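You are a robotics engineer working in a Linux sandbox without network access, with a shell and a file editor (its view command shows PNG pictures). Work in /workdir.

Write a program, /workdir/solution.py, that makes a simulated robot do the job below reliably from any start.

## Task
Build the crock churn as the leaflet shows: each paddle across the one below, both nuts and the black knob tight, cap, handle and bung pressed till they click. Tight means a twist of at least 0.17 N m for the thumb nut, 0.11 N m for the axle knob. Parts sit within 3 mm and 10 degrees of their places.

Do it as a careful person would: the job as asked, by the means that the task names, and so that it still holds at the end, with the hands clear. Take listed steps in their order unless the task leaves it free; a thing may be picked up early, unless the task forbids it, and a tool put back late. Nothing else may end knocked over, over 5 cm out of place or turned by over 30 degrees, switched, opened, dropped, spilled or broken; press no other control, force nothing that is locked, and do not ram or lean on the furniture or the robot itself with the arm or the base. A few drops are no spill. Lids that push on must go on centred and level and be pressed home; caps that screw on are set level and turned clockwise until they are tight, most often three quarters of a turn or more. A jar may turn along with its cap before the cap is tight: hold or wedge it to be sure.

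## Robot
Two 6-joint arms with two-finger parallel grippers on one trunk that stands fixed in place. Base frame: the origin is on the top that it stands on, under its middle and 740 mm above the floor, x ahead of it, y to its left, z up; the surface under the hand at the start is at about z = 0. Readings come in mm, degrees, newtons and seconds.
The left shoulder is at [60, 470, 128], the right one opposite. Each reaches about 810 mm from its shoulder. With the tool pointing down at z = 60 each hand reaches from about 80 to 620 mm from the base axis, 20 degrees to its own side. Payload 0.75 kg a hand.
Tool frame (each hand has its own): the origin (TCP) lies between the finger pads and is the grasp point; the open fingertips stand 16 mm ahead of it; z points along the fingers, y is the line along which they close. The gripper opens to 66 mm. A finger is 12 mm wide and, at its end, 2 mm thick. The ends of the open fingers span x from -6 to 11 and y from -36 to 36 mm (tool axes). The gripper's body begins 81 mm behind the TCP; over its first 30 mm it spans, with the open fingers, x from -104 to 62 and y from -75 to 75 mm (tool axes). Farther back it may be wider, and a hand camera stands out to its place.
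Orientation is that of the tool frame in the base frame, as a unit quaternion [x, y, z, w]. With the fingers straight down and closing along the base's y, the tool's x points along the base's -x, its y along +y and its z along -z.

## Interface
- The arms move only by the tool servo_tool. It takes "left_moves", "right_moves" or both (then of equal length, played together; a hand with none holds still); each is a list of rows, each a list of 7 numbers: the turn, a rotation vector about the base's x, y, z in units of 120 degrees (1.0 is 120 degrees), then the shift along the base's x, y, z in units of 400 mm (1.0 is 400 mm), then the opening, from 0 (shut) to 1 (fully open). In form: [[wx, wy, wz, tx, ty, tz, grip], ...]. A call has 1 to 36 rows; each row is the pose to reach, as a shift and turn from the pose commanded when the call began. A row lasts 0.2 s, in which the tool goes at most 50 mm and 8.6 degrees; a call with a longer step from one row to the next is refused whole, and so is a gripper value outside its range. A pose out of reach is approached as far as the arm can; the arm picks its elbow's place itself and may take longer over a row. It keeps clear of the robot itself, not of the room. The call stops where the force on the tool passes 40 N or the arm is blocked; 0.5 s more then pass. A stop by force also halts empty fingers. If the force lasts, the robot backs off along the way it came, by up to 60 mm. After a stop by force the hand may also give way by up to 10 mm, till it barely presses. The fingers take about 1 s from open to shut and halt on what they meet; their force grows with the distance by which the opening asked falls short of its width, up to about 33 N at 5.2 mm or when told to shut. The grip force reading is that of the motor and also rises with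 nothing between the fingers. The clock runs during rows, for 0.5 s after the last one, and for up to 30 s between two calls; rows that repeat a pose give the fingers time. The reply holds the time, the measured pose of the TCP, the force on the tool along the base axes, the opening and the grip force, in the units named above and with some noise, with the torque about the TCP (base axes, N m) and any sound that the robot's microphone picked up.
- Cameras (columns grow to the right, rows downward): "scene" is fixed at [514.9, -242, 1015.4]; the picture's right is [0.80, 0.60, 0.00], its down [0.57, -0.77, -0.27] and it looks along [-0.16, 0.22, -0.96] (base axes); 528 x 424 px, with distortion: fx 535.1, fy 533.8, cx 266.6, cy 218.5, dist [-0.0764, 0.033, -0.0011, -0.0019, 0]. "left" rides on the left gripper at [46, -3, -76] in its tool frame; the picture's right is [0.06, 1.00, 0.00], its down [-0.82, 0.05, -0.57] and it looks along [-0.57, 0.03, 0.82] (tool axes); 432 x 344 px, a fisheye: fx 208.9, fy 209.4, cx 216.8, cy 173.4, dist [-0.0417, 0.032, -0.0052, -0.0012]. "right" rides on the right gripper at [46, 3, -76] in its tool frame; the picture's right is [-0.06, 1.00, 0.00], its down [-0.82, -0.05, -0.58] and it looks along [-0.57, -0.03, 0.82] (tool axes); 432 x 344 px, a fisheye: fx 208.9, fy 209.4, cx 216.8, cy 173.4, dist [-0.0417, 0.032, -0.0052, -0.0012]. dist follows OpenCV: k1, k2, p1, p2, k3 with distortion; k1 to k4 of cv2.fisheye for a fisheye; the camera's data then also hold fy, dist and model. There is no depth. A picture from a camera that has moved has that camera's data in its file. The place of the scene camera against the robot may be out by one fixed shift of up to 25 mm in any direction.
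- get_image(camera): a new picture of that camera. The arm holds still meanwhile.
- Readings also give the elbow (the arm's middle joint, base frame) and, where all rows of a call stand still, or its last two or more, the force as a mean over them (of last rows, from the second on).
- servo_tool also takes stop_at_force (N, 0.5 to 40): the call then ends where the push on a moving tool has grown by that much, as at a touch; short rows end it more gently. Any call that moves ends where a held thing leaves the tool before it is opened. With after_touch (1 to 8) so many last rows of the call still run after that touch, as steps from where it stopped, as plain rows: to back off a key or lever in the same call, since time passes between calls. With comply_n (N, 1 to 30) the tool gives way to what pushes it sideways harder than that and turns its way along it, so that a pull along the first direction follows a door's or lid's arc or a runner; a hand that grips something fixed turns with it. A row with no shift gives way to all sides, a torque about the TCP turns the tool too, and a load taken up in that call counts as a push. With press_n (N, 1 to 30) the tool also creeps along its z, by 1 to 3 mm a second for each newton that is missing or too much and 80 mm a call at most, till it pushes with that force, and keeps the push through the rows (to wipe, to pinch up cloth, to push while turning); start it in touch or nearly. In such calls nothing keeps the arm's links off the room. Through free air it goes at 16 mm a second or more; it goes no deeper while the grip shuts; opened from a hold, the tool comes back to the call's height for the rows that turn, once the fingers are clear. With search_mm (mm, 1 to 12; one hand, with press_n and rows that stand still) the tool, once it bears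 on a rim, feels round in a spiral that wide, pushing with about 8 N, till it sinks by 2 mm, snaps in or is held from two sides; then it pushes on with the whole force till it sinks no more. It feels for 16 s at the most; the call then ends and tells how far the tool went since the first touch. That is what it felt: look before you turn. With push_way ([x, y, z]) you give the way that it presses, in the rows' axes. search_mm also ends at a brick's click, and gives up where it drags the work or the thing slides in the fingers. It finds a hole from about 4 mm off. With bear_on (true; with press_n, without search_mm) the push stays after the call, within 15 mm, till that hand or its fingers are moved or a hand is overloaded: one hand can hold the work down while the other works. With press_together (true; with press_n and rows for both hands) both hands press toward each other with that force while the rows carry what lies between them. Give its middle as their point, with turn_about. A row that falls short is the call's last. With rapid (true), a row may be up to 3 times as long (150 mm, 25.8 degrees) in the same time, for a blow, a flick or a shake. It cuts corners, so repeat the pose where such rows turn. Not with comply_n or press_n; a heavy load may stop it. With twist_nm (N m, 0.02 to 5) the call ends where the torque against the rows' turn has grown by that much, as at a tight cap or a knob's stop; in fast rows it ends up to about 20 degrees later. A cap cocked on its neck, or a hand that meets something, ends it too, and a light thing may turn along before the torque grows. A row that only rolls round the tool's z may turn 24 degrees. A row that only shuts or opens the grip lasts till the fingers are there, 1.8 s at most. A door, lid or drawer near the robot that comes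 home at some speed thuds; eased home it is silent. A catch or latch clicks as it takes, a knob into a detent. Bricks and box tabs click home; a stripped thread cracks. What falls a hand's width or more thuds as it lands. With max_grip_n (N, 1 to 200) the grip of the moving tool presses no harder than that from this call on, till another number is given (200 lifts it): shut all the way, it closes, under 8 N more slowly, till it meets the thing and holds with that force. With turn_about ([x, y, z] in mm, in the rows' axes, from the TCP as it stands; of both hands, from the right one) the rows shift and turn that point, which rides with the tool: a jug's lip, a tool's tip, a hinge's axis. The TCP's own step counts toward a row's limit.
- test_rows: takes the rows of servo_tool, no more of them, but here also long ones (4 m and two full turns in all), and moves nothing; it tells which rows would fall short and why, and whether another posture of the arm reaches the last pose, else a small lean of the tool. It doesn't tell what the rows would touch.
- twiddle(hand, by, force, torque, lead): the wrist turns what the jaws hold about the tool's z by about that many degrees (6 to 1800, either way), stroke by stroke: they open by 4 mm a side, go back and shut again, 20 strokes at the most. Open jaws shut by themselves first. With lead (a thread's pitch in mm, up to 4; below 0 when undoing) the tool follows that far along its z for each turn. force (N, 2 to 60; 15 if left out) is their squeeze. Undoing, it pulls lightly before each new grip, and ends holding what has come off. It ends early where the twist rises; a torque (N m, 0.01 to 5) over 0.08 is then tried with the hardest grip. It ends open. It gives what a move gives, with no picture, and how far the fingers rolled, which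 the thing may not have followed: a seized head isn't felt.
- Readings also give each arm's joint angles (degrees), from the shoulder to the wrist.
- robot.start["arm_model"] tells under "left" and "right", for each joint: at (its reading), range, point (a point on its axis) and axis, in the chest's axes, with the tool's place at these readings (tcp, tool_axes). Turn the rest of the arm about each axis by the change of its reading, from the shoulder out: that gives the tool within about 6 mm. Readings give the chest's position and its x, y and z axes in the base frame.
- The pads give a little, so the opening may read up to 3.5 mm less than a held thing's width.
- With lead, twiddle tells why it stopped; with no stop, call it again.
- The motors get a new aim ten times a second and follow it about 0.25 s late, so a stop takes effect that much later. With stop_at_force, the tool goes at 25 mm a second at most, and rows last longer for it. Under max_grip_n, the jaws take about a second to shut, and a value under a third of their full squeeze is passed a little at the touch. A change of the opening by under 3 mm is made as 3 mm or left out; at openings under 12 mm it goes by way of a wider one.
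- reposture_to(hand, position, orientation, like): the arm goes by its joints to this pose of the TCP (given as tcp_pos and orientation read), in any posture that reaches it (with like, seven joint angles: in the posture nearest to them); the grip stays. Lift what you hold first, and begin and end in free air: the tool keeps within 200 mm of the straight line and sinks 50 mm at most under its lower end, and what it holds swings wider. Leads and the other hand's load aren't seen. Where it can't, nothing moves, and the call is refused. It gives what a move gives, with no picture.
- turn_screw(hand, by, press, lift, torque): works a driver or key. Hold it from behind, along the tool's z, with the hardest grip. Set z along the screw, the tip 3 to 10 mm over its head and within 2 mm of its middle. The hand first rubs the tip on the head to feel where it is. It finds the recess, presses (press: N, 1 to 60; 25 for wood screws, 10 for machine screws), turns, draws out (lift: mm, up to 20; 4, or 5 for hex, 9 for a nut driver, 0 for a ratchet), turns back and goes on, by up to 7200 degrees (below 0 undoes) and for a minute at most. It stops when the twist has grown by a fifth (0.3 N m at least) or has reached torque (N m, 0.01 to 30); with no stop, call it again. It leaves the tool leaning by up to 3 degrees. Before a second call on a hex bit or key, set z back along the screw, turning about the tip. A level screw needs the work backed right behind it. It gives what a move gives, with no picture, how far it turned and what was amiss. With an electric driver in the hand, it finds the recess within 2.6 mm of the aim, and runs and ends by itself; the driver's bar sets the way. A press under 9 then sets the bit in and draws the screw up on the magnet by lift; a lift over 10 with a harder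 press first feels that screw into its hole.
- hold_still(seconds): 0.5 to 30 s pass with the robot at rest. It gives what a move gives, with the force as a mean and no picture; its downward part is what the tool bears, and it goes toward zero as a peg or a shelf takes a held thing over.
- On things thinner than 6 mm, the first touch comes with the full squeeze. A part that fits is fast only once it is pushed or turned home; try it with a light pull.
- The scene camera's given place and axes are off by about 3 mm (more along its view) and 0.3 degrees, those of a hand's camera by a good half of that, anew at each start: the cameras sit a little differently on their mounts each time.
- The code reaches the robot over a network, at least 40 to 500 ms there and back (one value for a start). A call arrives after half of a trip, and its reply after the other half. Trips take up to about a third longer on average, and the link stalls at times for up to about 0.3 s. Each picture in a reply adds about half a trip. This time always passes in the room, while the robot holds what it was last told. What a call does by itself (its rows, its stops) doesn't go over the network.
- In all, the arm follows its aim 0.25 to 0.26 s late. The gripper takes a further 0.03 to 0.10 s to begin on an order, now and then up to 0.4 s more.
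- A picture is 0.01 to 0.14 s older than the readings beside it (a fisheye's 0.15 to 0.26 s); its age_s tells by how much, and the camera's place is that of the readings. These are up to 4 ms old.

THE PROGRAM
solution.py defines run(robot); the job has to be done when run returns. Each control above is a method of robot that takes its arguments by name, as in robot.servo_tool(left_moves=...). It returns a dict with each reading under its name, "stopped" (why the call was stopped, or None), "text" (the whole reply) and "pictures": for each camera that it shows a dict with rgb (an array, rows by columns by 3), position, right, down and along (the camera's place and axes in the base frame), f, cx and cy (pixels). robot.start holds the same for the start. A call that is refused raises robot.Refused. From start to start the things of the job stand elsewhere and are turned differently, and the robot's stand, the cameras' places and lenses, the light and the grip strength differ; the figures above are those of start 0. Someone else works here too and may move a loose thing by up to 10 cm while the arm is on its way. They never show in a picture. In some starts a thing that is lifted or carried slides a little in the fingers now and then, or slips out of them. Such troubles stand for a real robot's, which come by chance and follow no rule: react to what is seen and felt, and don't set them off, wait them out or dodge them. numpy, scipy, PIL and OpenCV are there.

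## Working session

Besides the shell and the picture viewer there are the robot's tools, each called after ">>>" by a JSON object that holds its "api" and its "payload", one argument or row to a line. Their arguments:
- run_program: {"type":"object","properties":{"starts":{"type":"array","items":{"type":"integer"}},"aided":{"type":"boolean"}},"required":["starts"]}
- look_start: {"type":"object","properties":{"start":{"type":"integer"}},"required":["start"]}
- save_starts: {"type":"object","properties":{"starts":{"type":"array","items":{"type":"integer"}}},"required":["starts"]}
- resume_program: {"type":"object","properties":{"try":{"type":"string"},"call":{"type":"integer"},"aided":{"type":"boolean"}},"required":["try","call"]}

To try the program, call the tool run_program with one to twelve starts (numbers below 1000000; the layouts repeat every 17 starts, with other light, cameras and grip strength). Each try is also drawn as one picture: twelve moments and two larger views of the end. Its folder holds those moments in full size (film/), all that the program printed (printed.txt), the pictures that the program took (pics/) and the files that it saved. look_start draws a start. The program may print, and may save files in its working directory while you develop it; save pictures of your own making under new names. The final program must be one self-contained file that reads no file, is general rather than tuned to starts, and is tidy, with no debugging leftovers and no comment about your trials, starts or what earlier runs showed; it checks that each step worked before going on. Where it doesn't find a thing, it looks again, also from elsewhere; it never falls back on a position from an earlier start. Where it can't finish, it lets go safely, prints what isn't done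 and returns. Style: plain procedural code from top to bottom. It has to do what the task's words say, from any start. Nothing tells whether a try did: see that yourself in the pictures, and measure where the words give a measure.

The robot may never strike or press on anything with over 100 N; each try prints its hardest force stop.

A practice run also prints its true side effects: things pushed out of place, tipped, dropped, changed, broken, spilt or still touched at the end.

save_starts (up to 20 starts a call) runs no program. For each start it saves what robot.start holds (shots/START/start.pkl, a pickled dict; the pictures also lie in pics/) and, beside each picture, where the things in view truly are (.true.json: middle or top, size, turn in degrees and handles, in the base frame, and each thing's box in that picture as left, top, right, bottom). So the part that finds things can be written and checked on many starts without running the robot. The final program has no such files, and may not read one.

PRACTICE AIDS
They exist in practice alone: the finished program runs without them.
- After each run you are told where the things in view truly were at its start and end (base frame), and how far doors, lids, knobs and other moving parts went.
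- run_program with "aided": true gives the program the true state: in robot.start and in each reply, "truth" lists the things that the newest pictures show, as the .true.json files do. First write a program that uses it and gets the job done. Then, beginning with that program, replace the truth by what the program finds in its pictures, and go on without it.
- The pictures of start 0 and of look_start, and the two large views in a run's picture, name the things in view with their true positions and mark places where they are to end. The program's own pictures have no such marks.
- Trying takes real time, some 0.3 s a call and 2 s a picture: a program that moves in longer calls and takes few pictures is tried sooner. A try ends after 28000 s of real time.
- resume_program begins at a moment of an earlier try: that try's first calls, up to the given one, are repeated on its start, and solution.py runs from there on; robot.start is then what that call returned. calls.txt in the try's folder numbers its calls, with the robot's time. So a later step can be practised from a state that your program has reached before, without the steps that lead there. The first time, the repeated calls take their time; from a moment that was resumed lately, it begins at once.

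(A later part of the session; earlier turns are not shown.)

```bash
cd /workdir && cat src/20_vision.py src/30_shapes.py
```

```text
# ---------------------------------------------------------------- pictures and edge fits

def pose(p=(0, 0, 0), R=np.eye(3)):
    T = np.eye(4)
    T[:3, :3], T[:3, 3] = R, p
    return T


def flat(x=0., y=0., z=0., yaw=0.):
    return pose((x, y, z), about(2, yaw))


def apply(T, P):
    return np.asarray(P, float) @ T[:3, :3].T + T[:3, 3]


def yaw_of(T):
    return np.arctan2(T[1, 0], T[0, 0])


def nudged(T, d):
    """T shifted by d[:3] and turned by d[3:], both in its own axes."""
    return T @ pose(d[:3], turn(d[3:]))


def apart(A, B):
    """The nudge that takes A to B."""
    D = inv(A) @ B
    return np.r_[D[:3, 3], rotvec(D[:3, :3])]


def camera_pose(pic):
    return pose(pic['position'], Rotation.from_matrix(np.column_stack([pic['right'], pic['down'], pic['along']])).as_matrix())


def pixels(view, X):
    """Pixels of points given in the camera's axes."""
    k, x, y, z = view['dist'], X[..., 0], X[..., 1], X[..., 2]
    if view['model'] == 'fisheye':
        r = np.hypot(x, y) + 1e-9
        t = np.arctan2(r, z)
        t2 = t * t
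        s = t * (1 + t2 * (k[0] + t2 * (k[1] + t2 * (k[2] + t2 * k[3])))) / r
        a, b = x * s, y * s
    else:
        x, y = x / z, y / z
        r = x * x + y * y
        s = 1 + r * (k[0] + r * (k[1] + r * k[4]))
        a, b = x * s + 2 * k[2] * x * y + k[3] * (r + 2 * x * x), y * s + k[2] * (r + 2 * y * y) + 2 * k[3] * x * y
    return np.stack([view['f'] * a + view['cx'], view['fy'] * b + view['cy']], -1)


def sample(image, uv, how=cv2.INTER_LINEAR):
    uv = np.asarray(uv, np.float32)
    if uv.ndim == 2:
        return sample(image, uv[None], how)[0] if len(uv) else np.zeros((0,) + image.shape[2:])
    return cv2.remap(image, uv[..., 0], uv[..., 1], how)


def as_view(pic):
    """A picture with a mask of where the lens shows anything."""
    lit = cv2.blur(pic['rgb'].max(2), (5, 5)) > 6
    v, u = np.indices(lit.shape)
    out = np.hypot(u - pic['cx'], v - pic['cy'])
    clear = (out < np.percentile(out[lit], 99.5) - 4) | (pic['model'] != 'fisheye')
    clear[:4] = clear[-4:] = clear[:, :4] = clear[:, -4:] = False
    return dict(pic, image=pic['rgb'].astype(np.float32), clear=clear.astype(np.uint8))


def finger_lines(gap, side):
    """Corners of a finger's outline as its camera sees it: outer ridge, tip, inner edge."""
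    return np.array([(15.7, 17.7, -20), (8.5, 2.3, 16), (8.5, 0, 16), (-1.15, 0, 16), (-18.5, 4.9, -30)]) * (1, side, 1) + (
        0, side * gap / 2, 0)


def hide_fingers(view, mount, gap):
    for side in (-1, 1):
        c = finger_lines(gap, side)
        c = np.vstack([c[0] + (8, side * 70, -12), c[0] + (8, side * 3, -12), c, c[4] + (c[4] - c[3]) * .9])
        uv = pixels(view, apply(inv(mount), np.vstack([np.linspace(a, b, 6) for a, b in zip(c, c[1:])])))
        far = view['cx'] + side * 400
        uv = np.vstack([(far, uv[0, 1]), uv, (uv[-1, 0], 400), (far, 400)]).round().astype(np.int32)
        cv2.fillPoly(view['clear'], [uv], 0)
        cv2.polylines(view['clear'], [uv], True, 0, 5)


def rod(r, z0, z1, x=0., y=0., bore=0., rims=2):
    return dict(at=np.array([x, y]), r=r, z=(z0, z1), bore=bore, rims=rims)


def block(hx, hy, z0, z1, x=0., y=0.):
    return dict(at=np.array([x, y]), half=np.array([hx, hy]), z=(z0, z1))


def ring(r, z, x=0., y=0.):
    """Edge points of a level circle: place and tangent."""
    a = np.linspace(0, 2 * np.pi, int(8 + 2.2 * r), endpoint=False)
    return np.column_stack([x + r * np.cos(a), y + r * np.sin(a), z + 0 * a, -np.sin(a), np.cos(a), 0 * a])


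def stroke(a, b):
    a, b = np.array(a, float), np.array(b, float)
    n = max(1, int(norm(b - a) / 2.6))
    return np.column_stack([a + np.outer((np.arange(n) + .5) / n, b - a), np.tile((b - a) / norm(b - a), (n, 1))])


def frame(hx, hy, z, x=0., y=0.):
    c = [(x + i * hx, y + j * hy, z) for i, j in ((-1, -1), (1, -1), (1, 1), (-1, 1))]
    return np.vstack([stroke(c[i - 1], c[i]) for i in range(4)])


def shaded(solids, P, eye):
    """Which of the points P the solids hide from the eye."""
    D, out = eye - P + 1e-9, np.zeros(len(P), bool)
    for s in solids:
        ends = (np.array([s['z'][0] + .15, s['z'][1] - .15])[:, None] - P[:, 2]) / D[:, 2]
        t0, t1 = np.maximum(ends.min(0), 0), np.minimum(ends.max(0), 1)
        p, d = P[:, :2] - s['at'], D[:, :2]
        if 'r' in s:
            nearest = np.clip(-(p * d).sum(1) / (d * d).sum(1), t0, t1)
            far = [np.hypot(*(p + t[:, None] * d).T) for t in (nearest, t0, t1)]
            out |= (t0 < t1) & (far[0] < s['r'] - .15) & (np.maximum(far[1], far[2]) > s['bore'] + .15 * (s['bore'] > 0))
        else:
            ends = (np.array([-1, 1])[:, None, None] * (s['half'] - .15) - p) / d
            out |= np.maximum(t0, ends.min(0).max(1)) < np.minimum(t1, ends.max(0).min(1))
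    return out


def outline(shape, eye):
    """The edges of a shape that can be seen from the eye, given in the shape's own axes."""
    edges = list(shape.get('marks', []))
    for s in shape['solids']:
        (x, y), (z0, z1) = s['at'], s['z']
        if 'r' in s:
            edges += [ring(s['r'], z, x, y) for z in s['z'][:s['rims']]] + ([ring(s['bore'], z1, x, y)] if s['bore'] else [])
            d = eye[:2] - s['at']
            sides = [np.arctan2(d[1], d[0]) + i * np.arccos(s['r'] / norm(d)) for i in (-1, 1) if norm(d) > 1.2 * s['r']]
            corners = [s['at'] + s['r'] * np.array([np.cos(a), np.sin(a)]) for a in sides]
        else:
            edges += [frame(*s['half'], z, x, y) for z in s['z']]
            corners = [s['at'] + s['half'] * (i, j) for i in (-1, 1) for j in (-1, 1)]
        edges += [stroke((*c, z0), (*c, z1))[1::2] for c in corners]
    E = np.vstack(edges)
    return E[~shaded(shape['solids'] + shape.get('unseen', []), E[:, :3], eye)]


def seen_edges(view, shape, T, others=()):
    """Edge points of a shape at T (camera axes) that nothing hides, with their pixels and normals in the picture."""
    E = outline(shape, inv(T)[:3, 3])
    for other, U in others:
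        E = E[~shaded(other['solids'] + other.get('unseen', []), apply(inv(U) @ T, E[:, :3]), inv(U)[:3, 3])]
    uv = pixels(view, apply(T, E[:, :3]))
    along = pixels(view, apply(T, E[:, :3] + .1 * E[:, 3:])) - uv
    normal = along[:, ::-1] * (1, -1) / (np.linalg.norm(along, axis=1)[:, None] + 1e-12)
    ok = sample(view['clear'], uv, cv2.INTER_NEAREST) > 0
    return E[ok, :3], uv[ok], normal[ok]


def nearest_edges(view, uv, normal, reach):
    """How far along each normal the picture's edge lies, and how strong it is."""
    s = np.arange(-np.ceil(reach) - 1, np.ceil(reach) + 1.1, .5)
    line = uv[:, None] + s[:, None] * normal[:, None]
    side = .8 * normal[:, None, ::-1] * (1, -1)
    profile = sum(sample(view['image'], line + i * side, cv2.INTER_CUBIC) for i in (-1, 0, 1)) / 3
    g = np.linalg.norm(profile[:, 2:] - profile[:, :-2], axis=2)
    peak = (g[:, 1:-1] >= g[:, :-2]) & (g[:, 1:-1] > g[:, 2:])
    worth = np.where(peak, np.sqrt(g[:, 1:-1]) * np.exp(-.5 * (s[2:-2] / reach) ** 2), 0)
    i, k = worth.argmax(1) + 1, np.arange(len(uv))
    a, b, c = g[k, i - 1], g[k, i], g[k, i + 1]
    return s[i + 1] + .25 * np.clip((a - c) / (a - 2 * b + c - 1e-9), -2, 2), b * (worth.max(1) > 0)


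def fit(view, shape, T, spread, others=(), reaches=(4, 3, 2, 1.5, 1.2), prior=None):
    """Fit a shape to the picture from T (camera axes). spread is how far it may be from the prior pose, per
    axis of nudged. Gives the pose, what the picture tells about it, and the share of its edges that were met."""
    prior = T if prior is None else prior
    stiff = np.diag(1 / np.square(spread)) if np.ndim(spread) == 1 else inv(spread)
    for reach in reaches:
        P, uv, normal = seen_edges(view, shape, T, others)
        if len(P) < 8:
            return T, np.zeros((6, 6)), 0.
        off, strength = nearest_edges(view, uv, normal, reach)
        J = np.column_stack([((pixels(view, apply(nudged(T, d), P)) - uv) * normal).sum(1) / 1e-3 for d in np.eye(6) * 1e-3])
        d, back = np.zeros(6), apart(T, prior)
        for _ in range(6):
            w = np.clip((strength - 5) / 25, 0, 1) / (1 + ((off - J @ d) / (.25 * reach)) ** 2) / .5 ** 2
            told = J.T @ (J * w[:, None])
            d = np.linalg.solve(told + stiff, J.T @ (w * off) + stiff @ back)
        T = nudged(T, d)
    met = np.clip((strength - 5) / 10, 0, 1) * np.exp(-.5 * ((off - J @ d) / .6) ** 2)
    return T, told, float(met.sum() / (len(met) + 5))


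def ortho(view, C, centre, half, step):
    """The picture laid on the level plane through centre, and where it is clear. Rows run along y."""
    g = np.arange(-half, half + 1) * step
    X = apply(inv(C), centre + np.stack([*np.meshgrid(g, g), np.zeros((len(g), len(g)))], -1))
    uv = pixels(view, X)
    return sample(view['image'], uv), sample(view['clear'], uv, cv2.INTER_NEAREST) * (X[..., 2] > 0)


def tiles(T, half, radius):
    """The middles of squares, at most radius from middle to edge, that cover a rectangle round T."""
    return apply(T, [(x, y, 0) for x, y in product(*[np.linspace(-h, h, 2 * int(h / radius) + 3)[1::2] for h in half])])


def search(view, C, shape, guess, radius, yaws, most=3):
    """The likeliest places of an upright shape within radius of the guess, by the run of its edges."""
    eye, centre = C[:3, 3], guess[:3, 3] + shape['face'] * UP
    grain = norm(eye - centre) / view['f']
    step = max(.8 * grain, shape['size'] / 45)
    kernels = []
    for yaw in yaws:
        T = flat(*guess[:3, 3], yaw)
        E = outline(shape, apply(inv(T), eye))
        a, b = [(eye + (P - eye) * (centre[2] - eye[2]) / (P[:, 2:] - eye[2]) - centre)[:, :2] / step
                for P in (apply(T, E[:, :3]), apply(T, E[:, :3] + E[:, 3:]))]
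        kernels.append((a.round().astype(int), np.round(np.arctan2(*(b - a).T[::-1]) * 12 / np.pi).astype(int) % 12))
    n, rim = int(radius / step) + 1, max(np.abs(k[0]).max() for k in kernels)
    image, clear = ortho(view, C, centre, n + rim, step)
    gx, gy = [cv2.Sobel(image, cv2.CV_32F, *d) * grain / step / 8 for d in ((1, 0), (0, 1))]
    c, s = (gy * gy - gx * gx).sum(2), -2 * (gx * gy).sum(2)
    runs = [np.sqrt(np.maximum(c * np.cos(a) + s * np.sin(a) - .5 * np.hypot(c, s), 0) * 2) for a in np.arange(12) * np.pi / 6]
    runs = [np.where(clear, g / (g + 10), .2).astype(np.float32) for g in runs]
    score = np.array([sum(runs[k][rim + y:rim + y + 2 * n + 1, rim + x:rim + x + 2 * n + 1] for (x, y), k in zip(*kernel))
                      / len(kernel[1]) for kernel in kernels])
    best, found = score.max(0), []
    for _ in range(most):
        y, x = np.unravel_index(best.argmax(), best.shape)
        if best[y, x] > 0:
            found.append((float(best[y, x]), flat(*(guess[:3, 3] + step * np.array([x - n, y - n, 0])),
                                                  yaws[score[:, y, x].argmax()])))
        cv2.circle(best, (int(x), int(y)), int(10 / step) + 1, 0, -1)
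    return found


# ---------------------------------------------------------------- the things, in mm, each standing on z = 0
# solids and marks give edges, unseen only hides them, bulk is what the hand must keep off; period is the turn after
# which the thing looks the same; width, floor and jaws tell how it is gripped: how wide it is there, how low the
# fingertips may go, and along which of its directions (degrees) the jaws may close. tint bounds the top's log
# brightness, redness and yellowness against the board's, and the log brightness of its middle against the rest.

ANY = range(0, 360, 15)
BOARD = np.array([368.5, 144])
LUGS = [stroke((s * x0, y0, 84), (s * x1, y1, 84)) for s in (-1, 1)
        for x0, y0, x1, y1 in ((79.7, -9.8, 79.7, 9.8), (60, -9.8, 79.7, -9.8), (60, 9.8, 79.7, 9.8))]
BLADES = [block(16.2, 2.8, 0, 11.6, x) for x in (-27.3, 27.3)]
TEETH = [stroke(about(2, a) @ (10, s * .9, 11.6), about(2, a) @ (15.3, s * .6, 11.6)) for a in np.radians(range(18, 360, 36)) for s in (-1, 1)]
SHEET = [(-210, -96.3, 3.7), (210, -96.3, 3.7), (210, 55.7, 264.5), (-210, 55.7, 264.5)]
BORED = (-1, -.2, -.3, -9), (1, .25, .7, -.35)
SHAPES = dict(
    crock=dict(solids=[rod(2.2, 84, 104, x) for x in (-70, 70)],
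               marks=[ring(58.3, 84), ring(49.8, 84), ring(10.8, 22.5), ring(4, 22.5)] + LUGS,
               unseen=[rod(57.5, 0, 83.5, bore=50.5)] + [block(10, 9.3, 76, 83.5, x) for x in (-69, 69)],
               face=84, size=80, period=180),
    shaft=dict(solids=[rod(8.8, 15, 18), block(5, 5, 18, 96.5), rod(2.7, 98.5, 108)],
               bulk=[rod(9, 0, 18), rod(7.1, 18, 98), rod(2.7, 98, 108)],
               face=55, size=9, top=108, period=90, width=10, floor=76, jaws=(0, 90, 180, 270)),
    paddle=dict(solids=[rod(12, 0, 12.4)] + BLADES, marks=[frame(5.2, 5.2, 12.4)],
                face=12, size=44, top=12.4, period=180, width=24, floor=0, jaws=np.arange(0, 360, 7.5), beside=BLADES,
                ends=[dict(at=(x, 0), width=5.6, jaws=(90, 270), beside=[rod(12, 0, 12.4)]) for x in (-32, 32)]),
    plate=dict(solids=[block(83, 59, 0, 9.7), rod(12.9, 9.7, 21.4, 0, -37.1, 9.25), rod(4.5, 9.7, 31, 0, 45.5), rod(2.1, 31, 40.8, 0, 45.5)],
               marks=[ring(7.65, 9.7), ring(3.55, 9.7, -70), ring(3.55, 9.7, 70)],
               face=10, size=100, top=21.4, period=360, width=26, floor=10, at=(0, -37.1), jaws=[a for a in ANY if 45 <= a % 180 <= 135]),
    nut=dict(solids=[rod(12.1, 2.3, 11.8)], marks=[ring(3.3, 11.8)], tint=BORED,
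             face=12, size=12, period=0, width=24.5, top=12, floor=0, jaws=ANY),
    pinion=dict(solids=[], marks=[ring(9.6, 11.6), frame(5.3, 5.3, 11.6)] + TEETH, unseen=[rod(14, 0, 11.5)], bulk=[rod(15, 0, 12)],
                tint=BORED, spins=(0, -15, 15), face=12, size=15, top=12, period=180, width=28, floor=0, jaws=range(0, 360, 36)),
    cap=dict(solids=[rod(8.6, 0, 10, rims=1)], marks=[ring(7.7, 13.7)], unseen=[rod(7.5, 10, 13.5)],
             tint=((-1, .22, -.3, -.2), (.3, 2, .15, .3)), face=13, size=9, top=14, period=0, width=17.5, floor=0, jaws=ANY),
    wheel=dict(solids=[rod(10.8, 7.8, 21.8, bore=5.45), rod(2.7, 7.8, 20.4, 0, 23.7)], marks=[ring(29.25, 7.8)],
               unseen=[rod(34, 0, 7.7)], bulk=[rod(35, 0, 8), rod(11, 8, 22), rod(3, 8, 21, 0, 23.7)], spins=(0, -10, 10, -20, 20),
               face=8, size=35, top=22, period=360, width=21.6, floor=8, jaws=np.arange(22.5, 360, 45), beside=[rod(7, 8, 21, 0, 23.7)],
               ends=[dict(width=21.6, jaws=ANY)]),
    knob=dict(solids=[rod(11.9, .5, 11.9)], tint=((-3, -.2, -.3, -.15), (.05, .08, -.02, .2)),
              face=12, size=12, period=0, width=24, top=12, floor=0, jaws=ANY),
    handle=dict(solids=[rod(7.8, 0, 38, rims=1)], marks=[ring(8.3, 48.5)], unseen=[rod(9, 41, 47)], bulk=[rod(9.5, 0, 50)],
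                tint=((.05, -.15, -.08, -.15), (.6, .12, .25, .15)), face=25, size=9.5, top=50, period=0, width=18, floor=24, jaws=ANY),
    bung=dict(solids=[rod(7.9, 0, 9.6), rod(11.9, 9.6, 19)], marks=[ring(10, 21)], unseen=[rod(9.8, 19, 20.8)],
              tint=((0, -.07, .02, -.15), (.5, .15, .3, .15)), face=19, size=12, top=21, period=0, width=24, floor=10, jaws=ANY),
    leaflet=dict(solids=[], marks=[stroke(SHEET[i - 1], SHEET[i])[::3] for i in range(4)],
                 bulk=[dict(block(210, 78, 0, 265, 0, -18.5), slope=1.72)], face=100, size=230, period=360),
    board=dict(solids=[], marks=[frame(*BOARD, 0)[::3]], face=0, size=250, period=180),
    headroom=dict(solids=[block(*BOARD, 0, 110)], size=400),
    socket=dict(solids=[rod(14, 0, 14)], size=14), rack=dict(solids=[block(60, 59, -12, 0)], size=84))
STANDS = dict(shaft='socket', plate='rack')             # what these parts stand on at first
FINGERS = dict(solids=[], marks=[stroke(c[i], c[i + 1]) for c in (finger_lines(66, -1), finger_lines(66, 1)) for i in (0, 2, 3)])
```

```bash
cd /workdir && cat src/40_world.py src/50_plan.py
```

```text
# ---------------------------------------------------------------- where arms, cameras and things truly are
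# One Kalman filter holds, for each arm, 6 joint offsets and 3 sags; then 6 errors of the scene camera; then the
# churn's x, y and yaw, and the height of the board.

SLOT = dict(left=0, right=9, scene=18, churn=24)
LOOSE = np.array([4, 4, .3, .003, .003, .12])          # how far a lying thing may be from where it was last seen
FIXED = np.array([.1, .1, .15, .002, .002, .002])
ARM_DOUBT = np.radians([.6, .9, .7, 2.5, 2, 3, .9, .7, .7])
GOOD = .42                                             # share of its edges that a thing must show


def start_filter(start):
    S['x'] = np.r_[np.zeros(27), 10.]
    S['cov'] = np.diag(np.r_[ARM_DOUBT / 9, ARM_DOUBT / 9, 14, 14, 14, .006, .006, .006, 50, 50, .3, 1.5] ** 2)
    for hand in HANDS:
        pic = start['pictures'][hand]
        given = inv(pose(*read_pose(start, hand))) @ camera_pose(pic)
        T, _, score = fit(as_view(pic), FINGERS, inv(given), np.array([1.5, 1.5, 2, .002, .002, .002]), reaches=(8, 6, 4, 3, 2, 1.5))
        S[hand].update(mount=inv(T) if score > .6 else given, last_look=S[hand]['q'])


def flex(hand, q, x=None):
    """True joint angles less the read ones."""
    x = (S['x'] if x is None else x)[SLOT[hand]:]
    a, b, c = np.cos([q[1], q[2] - q[1], q[2] - q[1] + q[4]])
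    return x[:6] + np.array([0, -x[6] * (.6 * a + .35 * b + .08 * c), x[7] * (.8 * b + .2 * c), 0, x[8] * c, 0])


def tool(hand, q=None, x=None):
    q = S[hand]['q'] if q is None else q
    return pose(*chain(hand, q + flex(hand, q, x))[2:])


def reading_for(hand, T):
    """The joint readings at which the tool truly is at T."""
    q = joints(hand, T[:3, 3], T[:3, :3])
    return q - flex(hand, q - flex(hand, q))


def camera(view, x=None):
    x, name = S['x'] if x is None else x, view['name']
    if name == 'scene':
        return nudged(camera_pose(view), x[SLOT['scene']:SLOT['churn']])
    return tool(name, view['q'], x) @ S[name]['mount']


def base(x=None):
    x, y, yaw, z = (S['x'] if x is None else x)[SLOT['churn']:]
    return flat(x, y, z, yaw)


def board(x=None):
    return flat(z=base(x)[2, 3])


def loosen(mm):
    """The crock stands loose: allow for its having been pushed so far."""
    i = SLOT['churn'] + np.arange(3)
    S['cov'][i, i] += np.square([mm, mm, mm / 70])


def look(name, reply=None):
    reply = reply or S['robot'].get_image(camera=name)
    view = dict(as_view(reply['pictures'][name]), name=name)
    if name != 'scene':
        arm, i = S[name], SLOT[name] + np.arange(6)
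        hide_fingers(view, arm['mount'], arm['gap'] + 1.5 * bool(arm['held']))
        S['cov'][i, i] += (.002 * min(np.abs(arm['q'] - arm['last_look'])[:5].max(), .5) * np.array([.5, .5, .7, 1, 1, 1])) ** 2
        view['q'] = arm['last_look'] = arm['q']
    return view


def part(name, k=0):
    return [t for t in S['things'] if t['name'] == name][k]


def lying(name):
    return [t for t in S['things'] if t['name'] == name and t['state'] == 'lying']


def where(thing, x=None):
    """A thing's pose: in a hand, on the churn, or lying on the board."""
    if thing['state'] == 'held':
        return tool(thing['hand'], x=x) @ thing['pose']
    return (base(x) if thing['state'] == 'built' else board(x)) @ thing['pose']


def hiders(view, but):
    C = inv(camera(view))
    return [(t['shape'], C @ where(t)) for t in S['things'] if t['shape'] is not but['shape'] and t['state'] in ('held', 'built')]


def measure(view, thing, spread, guess=None, learn=True, shape=None, **how):
    """Fit a thing where it is expected, within spread, and let the filter learn from it. Gives its pose and a score."""
    x, P = S['x'], S['cov']
    T0 = inv(camera(view)) @ where(thing)
    J = np.column_stack([apart(T0, inv(camera(view, x + e)) @ where(thing, x + e)) / 1e-5 for e in np.eye(len(x)) * 1e-5])
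    cov = J @ P @ J.T + np.diag(np.square(spread))
    T, told, score = fit(view, shape or thing['shape'], T0 if guess is None else inv(camera(view)) @ guess, cov,
                         hiders(view, thing), prior=T0, **how)
    if learn and score > GOOD:
        gain = P @ J.T @ inv(cov)
        S['x'] = x + gain @ apart(T0, T)
        P = P - gain @ (cov - inv(told + inv(cov))) @ gain.T
        S['cov'] = (P + P.T) / 2
    return camera(view) @ T, score


def yaws_near(shape, yaw, span):
    """The turns worth trying for a shape, within span degrees of yaw."""
    span = min(span, shape['period'] / 2)
    return yaw + np.radians(np.linspace(-span, span, 2 * int(span / min(170 / shape['size'], 12)) + 1))


def see_landmark(view, radius=0):
    """Measure the crock, or the plate once it covers it; where it is not as expected, search ever wider."""
    mark, before, best = S['landmark'], S['cov'].copy(), (0, None, S['cov'])
    for radius, span, slack in ((radius, 8, 0), (14, 10, 8), (110, 45, 50)):
        W = where(mark)
        loosen(slack)
        found = search(view, camera(view), mark['shape'], W, radius, yaws_near(mark['shape'], yaw_of(W), span), 2) if radius else []
        for guess in [None] + [T for _, T in found]:
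            score = measure(view, mark, FIXED, guess, learn=False)[1]
            if score > (max(best[0] + .08, .52) if slack else best[0]):
                best = score, guess, S['cov'].copy()
        if best[0] > (.6 if slack else .68):
            break
    S['cov'] = best[2] if best[0] else before
    return measure(view, mark, FIXED, best[1])[1]


def spun(shape):
    """The turns that a thing may have made unnoticed."""
    return [flat(yaw=a) for a in np.radians(shape.get('spins', [0]))]


def see_lying(view, thing, radius, span):
    """Find a lying thing again within radius and span (degrees) of where it was; true if it was found."""
    W, shape, was = where(thing), thing['shape'], thing['pose']
    tries = []
    for _, T in search(view, camera(view), shape, W, radius, yaws_near(shape, yaw_of(W), span)):
        thing['pose'] = flat(T[0, 3], T[1, 3], was[2, 3], yaw_of(T))
        tries.append((measure(view, thing, LOOSE, learn=False)[1], thing['pose']))
    score, thing['pose'] = max(tries + [(0, was)], key=first)
    if score < GOOD:
        thing['pose'] = was
        return False
    T, score = measure(view, thing, LOOSE)
    thing['pose'] = flat(T[0, 3], T[1, 3], was[2, 3], yaw_of(T))
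    thing['score'] = score
    return True


def see_held(view, thing, spread):
    """Measure how a thing sits in the fingers, even if it has slid there. spread is given along the tool's axes."""
    eye = inv(tool(thing['hand'], view['q'])) @ camera(view)

    def tried(G, reaches=(6, 4, 3, 2, 1.5, 1.2)):
        A = np.kron(np.eye(2), G[:3, :3].T)
        A[:3, 3:] = np.cross(G[:3, :3].T @ (PINCH - G[:3, 3]), G[:3, :3]).T
        T, _, score = fit(view, thing['shape'], inv(eye) @ G, A @ np.diag(np.square(spread)) @ A.T, reaches=reaches)
        off = apart(thing['pose'], eye @ T)
        return score - .02 * min(norm(off[:3]) + 12 * norm(off[3:]), 4), score, eye @ T
    best = max([tried(thing['pose'], (2, 1.5, 1.2))] + [tried(thing['pose'] @ U) for U in spun(thing['shape'])], key=first)
    if best[1] < GOOD + .04:
        slides = [pose(PINCH + (x, 0, z), about(1, a)) @ pose(-PINCH) for x, z, a in product((-4, 0, 4), (-4, 0, 5), np.linspace(-.54, .54, 7))]
        best = max(best, *(tried(U @ thing['pose']) for U in slides), key=first)
    if best[1] > GOOD:
        thing['pose'] = best[2]
    return best[1]


def see_built(view, thing, spread):
    """Measure how a part stands in the churn."""
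    def tried(U):
        return measure(view, dict(thing, pose=thing['pose'] @ U), spread, learn=False)[::-1]
    score, T = max(map(tried, spun(thing['shape'])), key=first)
    if score < GOOD + .1:
        shifts = [flat(x, y) for x, y in product((-1.7 * spread[0], 0, 1.7 * spread[0]), repeat=2)]
        score, T = max((score, T), *map(tried, shifts), key=first)
    if score > GOOD:
        thing['pose'] = inv(base()) @ T
    return score


# ---------------------------------------------------------------- planning and moving

PINCH = np.array([2.5, 0, 10])                         # where the pads meet a thing, in the tool's axes
TIP = np.array([3.7, 0, 16])                           # the middle of the shut fingertips
GRIPPER = np.array([(x, y, -81) for x in np.linspace(-104, 62, 9) for y in np.linspace(-1, 1, 7) * (75 if abs(x) < 30 else 42)]
                   + [(x, y, z) for x, z in ((40, -66), (64, -72)) for y in (-22, 0, 22)])


def hand_points(gap):
    """Points on the outside of fingers, gripper and camera, in the tool's axes."""
    cuts = np.array([(16, -1.5, 8.5, 2.5), (-20, -15, 16, 18), (-34, -21, 27, 36), (-55, -29, 27, 42)])
    cuts = np.vstack([np.linspace(a, b, n, endpoint=False) for a, b, n in zip(cuts, cuts[1:], (8, 2, 2))] + [cuts[-1]])
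    pts = [(x, s * (gap / 2 + y), z) for z, x0, x1, w in cuts for x in (x0, (x0 + x1) / 2, x1) for y in (1, w) for s in (-1, 1)]
    return np.vstack([pts, GRIPPER])


def bulk(shape):
    return shape.get('bulk') or shape['solids'] + shape.get('unseen', [])


def distance(solids, P):
    """How far each of the points P is from the solids."""
    out = []
    for s in solids:
        d = P[:, :2] - s['at']
        if 'r' in s:
            r = np.hypot(*d.T)
            side = np.maximum(r - s['r'], s['bore'] - r if s['bore'] else -99)
        else:
            e = np.abs(d) - s['half']
            side = np.hypot(*np.maximum(e, 0).T) + np.minimum(e.max(1), 0)
        over = P[:, 2] - s['z'][1]
        if 'slope' in s:
            over = np.maximum(over, (P[:, 2] - s['slope'] * (d[:, 1] + s['half'][1])) / np.hypot(1, s['slope']))
        out.append(np.hypot(np.maximum(side, 0), np.maximum(over, 0)) + np.minimum(np.maximum(side, over), 0))
    return np.min(out, 0)


def obstacles(but=None, near=None):
    """The solids of all that stands about; with near, only those round that pose that rise over it."""
    world = []
    for thing in S['things']:
        if thing['state'] in ('lying', 'built', 'fixed') and thing is not but:
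            W, solids = where(thing), bulk(thing['shape'])
            if near is not None:
                close = norm((W - near)[:2, 3]) < 170 + thing['shape']['size']
                solids = [s for s in solids if close and W[2, 3] + s['z'][1] > near[2, 3] + 1]
            world += [(solids, inv(W))] if solids else []
    return world


def room(P, world):
    """The least distance from the points P to the obstacles."""
    return min([distance(solids, apply(U, P)).min() for solids, U in world] + [99])


def body_points(thing):
    pts = []
    for s in bulk(thing['shape']):
        edge = ring(s['r'], s['z'][0], *s['at']) if 'r' in s else frame(*s['half'], s['z'][0], *s['at'])
        pts.append(edge[::4, :3])
    return np.vstack(pts)


def link_room(hand, q):
    """How far the links stay from the leaflet."""
    q = q + flex(hand, q)
    elbow, wrist = chain(hand, q)[:2]
    shoulder, tilt = S[hand]['shoulder'], q[1] + .197
    knee = shoulder + 300 * np.array([np.cos(tilt) * np.cos(q[0]), np.cos(tilt) * np.sin(q[0]), np.sin(tilt)])
    side = 35 * np.array([-np.sin(q[0]), np.cos(q[0]), 0])
    P = np.vstack([np.linspace(shoulder, knee, 31)[10:] + i * side for i in (-1, 0, 1)] + [np.linspace(elbow, wrist, 16)])
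    return distance(bulk(SHAPES['leaflet']), apply(inv(where(part('leaflet'))), P)).min() - 29


def arm_room(hand, q):
    """How far the arm stays from the leaflet and the robot's post; below zero also where a joint would be near its end."""
    ends = np.degrees([q[1] - .2, q[2] - .2, q[4] - .2, 2.18 - q[4], 1.9 - abs(q[3]), 2.95 - abs(q[5])]).min()
    if ends < 0:
        return ends
    return min(link_room(hand, q), np.hypot(*apply(pose(*chain(hand, q)[2:]), GRIPPER)[:, :2].T).min() - 36)


def guarded(hand, path):
    """The path, unless it would take the arm into the leaflet."""
    if min(link_room(hand, q) for q in path) < min(-2, link_room(hand, S[hand]['q']) - 2):
        raise Trouble('the %s arm cannot get there past the leaflet' % hand)
    return path


def can_reach(hand, T):
    q = joints(hand, T[:3, 3], T[:3, :3])
    return arm_room(hand, q) > 0


def raised(T, dz):
    return flat(z=dz) @ T


def grasp(shape, jaws, lean):
    """A thing's pose in the tool's axes, with the jaws closing along jaws and the fingers leaning about that line."""
    drop = (16 - PINCH[2]) * np.cos(lean) + (8.5 - PINCH[0]) * abs(np.sin(lean))
    R = pointing(jaws - np.pi / 2, lean)
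    return inv(pose(np.r_[shape.get('at', (0, 0)), shape['floor'] + 2 + drop] - R @ PINCH, R))


def go(hand, T, step=40, **how):
    return follow(hand, guarded(hand, line(hand, S[hand]['q'], reading_for(hand, T), step)), **how)


def heading(hand, P):
    return np.arctan2(*(P - S[hand]['shoulder'])[1::-1])


def pointing(toward, lean):
    """The tool's axes with the fingers down and leaning out that way, its camera on the near side."""
    return about(2, toward) @ about(1, np.pi - lean)


def lifted_clear(hand, T, height=0, points=TIP[None]):
    """T raised till all the points are over the height; leaned and drawn in as far as the arm needs for that."""
    toward = np.r_[(T[:3, 3] - S[hand]['shoulder'])[:2], 0]
    toward /= norm(toward)
    for lean in np.radians([0, 6, 12, 18, 24, 30]):
        U = pose(T[:3, 3], turn(lean * np.cross(toward, UP)) @ T[:3, :3])
        U = raised(U, max(0, height - apply(U, points)[:, 2].min()))
        if can_reach(hand, U):
            break
    return U


def rise(hand, height, step=10):
    go(hand, lifted_clear(hand, raised(tool(hand), height)), step, learn=False)


def travel(hand, T, grip=None):
    """Take the hand to T over everything that stands in between."""
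    arm, world, T = S[hand], obstacles(), lifted_clear(hand, T)
    points = hand_points(arm['gap'] if grip is None else max(arm['gap'], 66 * grip))
    if arm['held']:
        points = np.vstack([points, apply(arm['held']['pose'], body_points(arm['held']))])
    now = tool(hand)
    need = min(18, room(apply(now, points), world) - 2, room(apply(T, points), world) - 2)
    spare = min(16, arm_room(hand, arm['q']), arm_room(hand, reading_for(hand, T))) - 1
    for height in range(0, 260, 20):
        q0, q1 = [reading_for(hand, lifted_clear(hand, U, height, points)) for U in (now, T)]
        across = arc(hand, q0, q1, 40)
        P = np.vstack([apply(tool(hand, q), points) for q in across])
        if (room(P, world) > max(need, min(18, height / 6)) and min(arm_room(hand, q) for q in across) > spare
                and P[:, 2].min() > min(board()[2, 3] + 15, apply(T, points)[:, 2].min() - 1)):
            break
    end = reading_for(hand, T)
    path = across if np.abs(q0 - arm['q']).max() < .01 else line(hand, arm['q'], q0, 30) + across
    if np.abs(end - q1).max() > .01:
        path = path + line(hand, q1, end, 25)
    if arm['lost']:
        if np.abs(q0 - arm['q']).max() > .01:
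            follow(hand, line(hand, arm['q'], q0, 30))
        reposture(hand, arm['q'])
        return travel(hand, T, grip)
    if fell_short(follow(hand, guarded(hand, path), grip=grip)):
        raise Trouble('the %s arm was stopped on its way' % hand)
    if norm((tool(hand) - T)[:3, 3]) > 14:
        reposture(hand, end)


def resting(hand):
    """The readings at which a dip will leave the joints."""
    arm = S[hand]
    return arm['q'].copy() if arm['rest'] is None else arm['aim'] + arm['rest']


def wrist_for(hand, T, point):
    """Readings that put a point of the tool where T has it, with azimuth and bend left as they stand."""
    q, free = resting(hand), [1, 3, 4, 5]

    def miss(q):
        U = tool(hand, q)
        return np.r_[apply(U, point) - apply(T, point), 50 * rotvec(U[:3, :3] @ T[:3, :3].T)[2]]
    for _ in range(3):
        J = np.column_stack([(miss(q + e) - miss(q)) / 1e-5 for e in np.eye(6)[free] * 1e-5])
        q[free] -= np.linalg.solve(J.T @ J + np.eye(4), J.T @ miss(q))
    return q


def lifted(hand, q, height):
    """q with the whole arm swung up about the shoulder by that height."""
    return q + np.eye(6)[1] * height / norm((chain(hand, q)[2] - S[hand]['shoulder'])[:2])


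def dip(hand, T, point, height=0., step=3, free=True):
    """Swing the arm about its shoulder till a point of the tool is so high over its place in T. The other joints
    shake loose meanwhile and come to rest at steady offsets from their aims, so this is the finest move there is."""
    arm = S[hand]
    rest, goal, end = arm['rest'], wrist_for(hand, T, point), arm['q'].copy()
    end[1] = lifted(hand, goal, height)[1]
    reply = follow(hand, arc(hand, arm['q'], end, step), learn=free, shift=(goal - resting(hand)) * (0, 0, 0, 1, 1, 1))
    if not arm['lost']:
        now = arm['q'] - arm['aim']
        arm['rest'] = rest if not free else now if rest is None else .4 * rest + .6 * now
    return reply


def settle(hand, T, point, height, step=10):
    """Stand so high over T that a dip ends there, with the last millimetres left to the wrist."""
    arm = S[hand]
    for _ in range(3):
        goal = lifted(hand, reading_for(hand, T), height + 8)
        if arm['rest'] is None:
            follow(hand, guarded(hand, line(hand, arm['q'], goal, step)))
        elif norm(apart(tool(hand, wrist_for(hand, T, point)), T)[3:]) > np.radians(1.2):
            back = lifted(hand, goal, 8) - (np.sign(goal[0] - arm['q'][0]) * .012, 0, .015, 0, 0, 0)
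            follow(hand, [back] * 2 + arc(hand, back, goal, 6))
        else:
            return
        dip(hand, T, point, height)


def lower(hand, T):
    """Dip till the pads are at T, and again where the arm has stuck short of it."""
    for _ in range(3):
        dip(hand, T, PINCH, step=5)
        if (tool(hand) - T)[2, 3] < 1.8:
            return


def set_jaws(hand, gap, **how):
    send(hand, [S[hand]['aim']], [min(gap / 66, 1.)], **how)


def parking(hand):
    return pose(S[hand]['shoulder'] * (1, 1.05, 0) + (310, 0, 300), about(1, np.pi))


def park(hand):
    if norm((tool(hand) - parking(hand))[:3, 3]) > 40:
        travel(hand, parking(hand))
```

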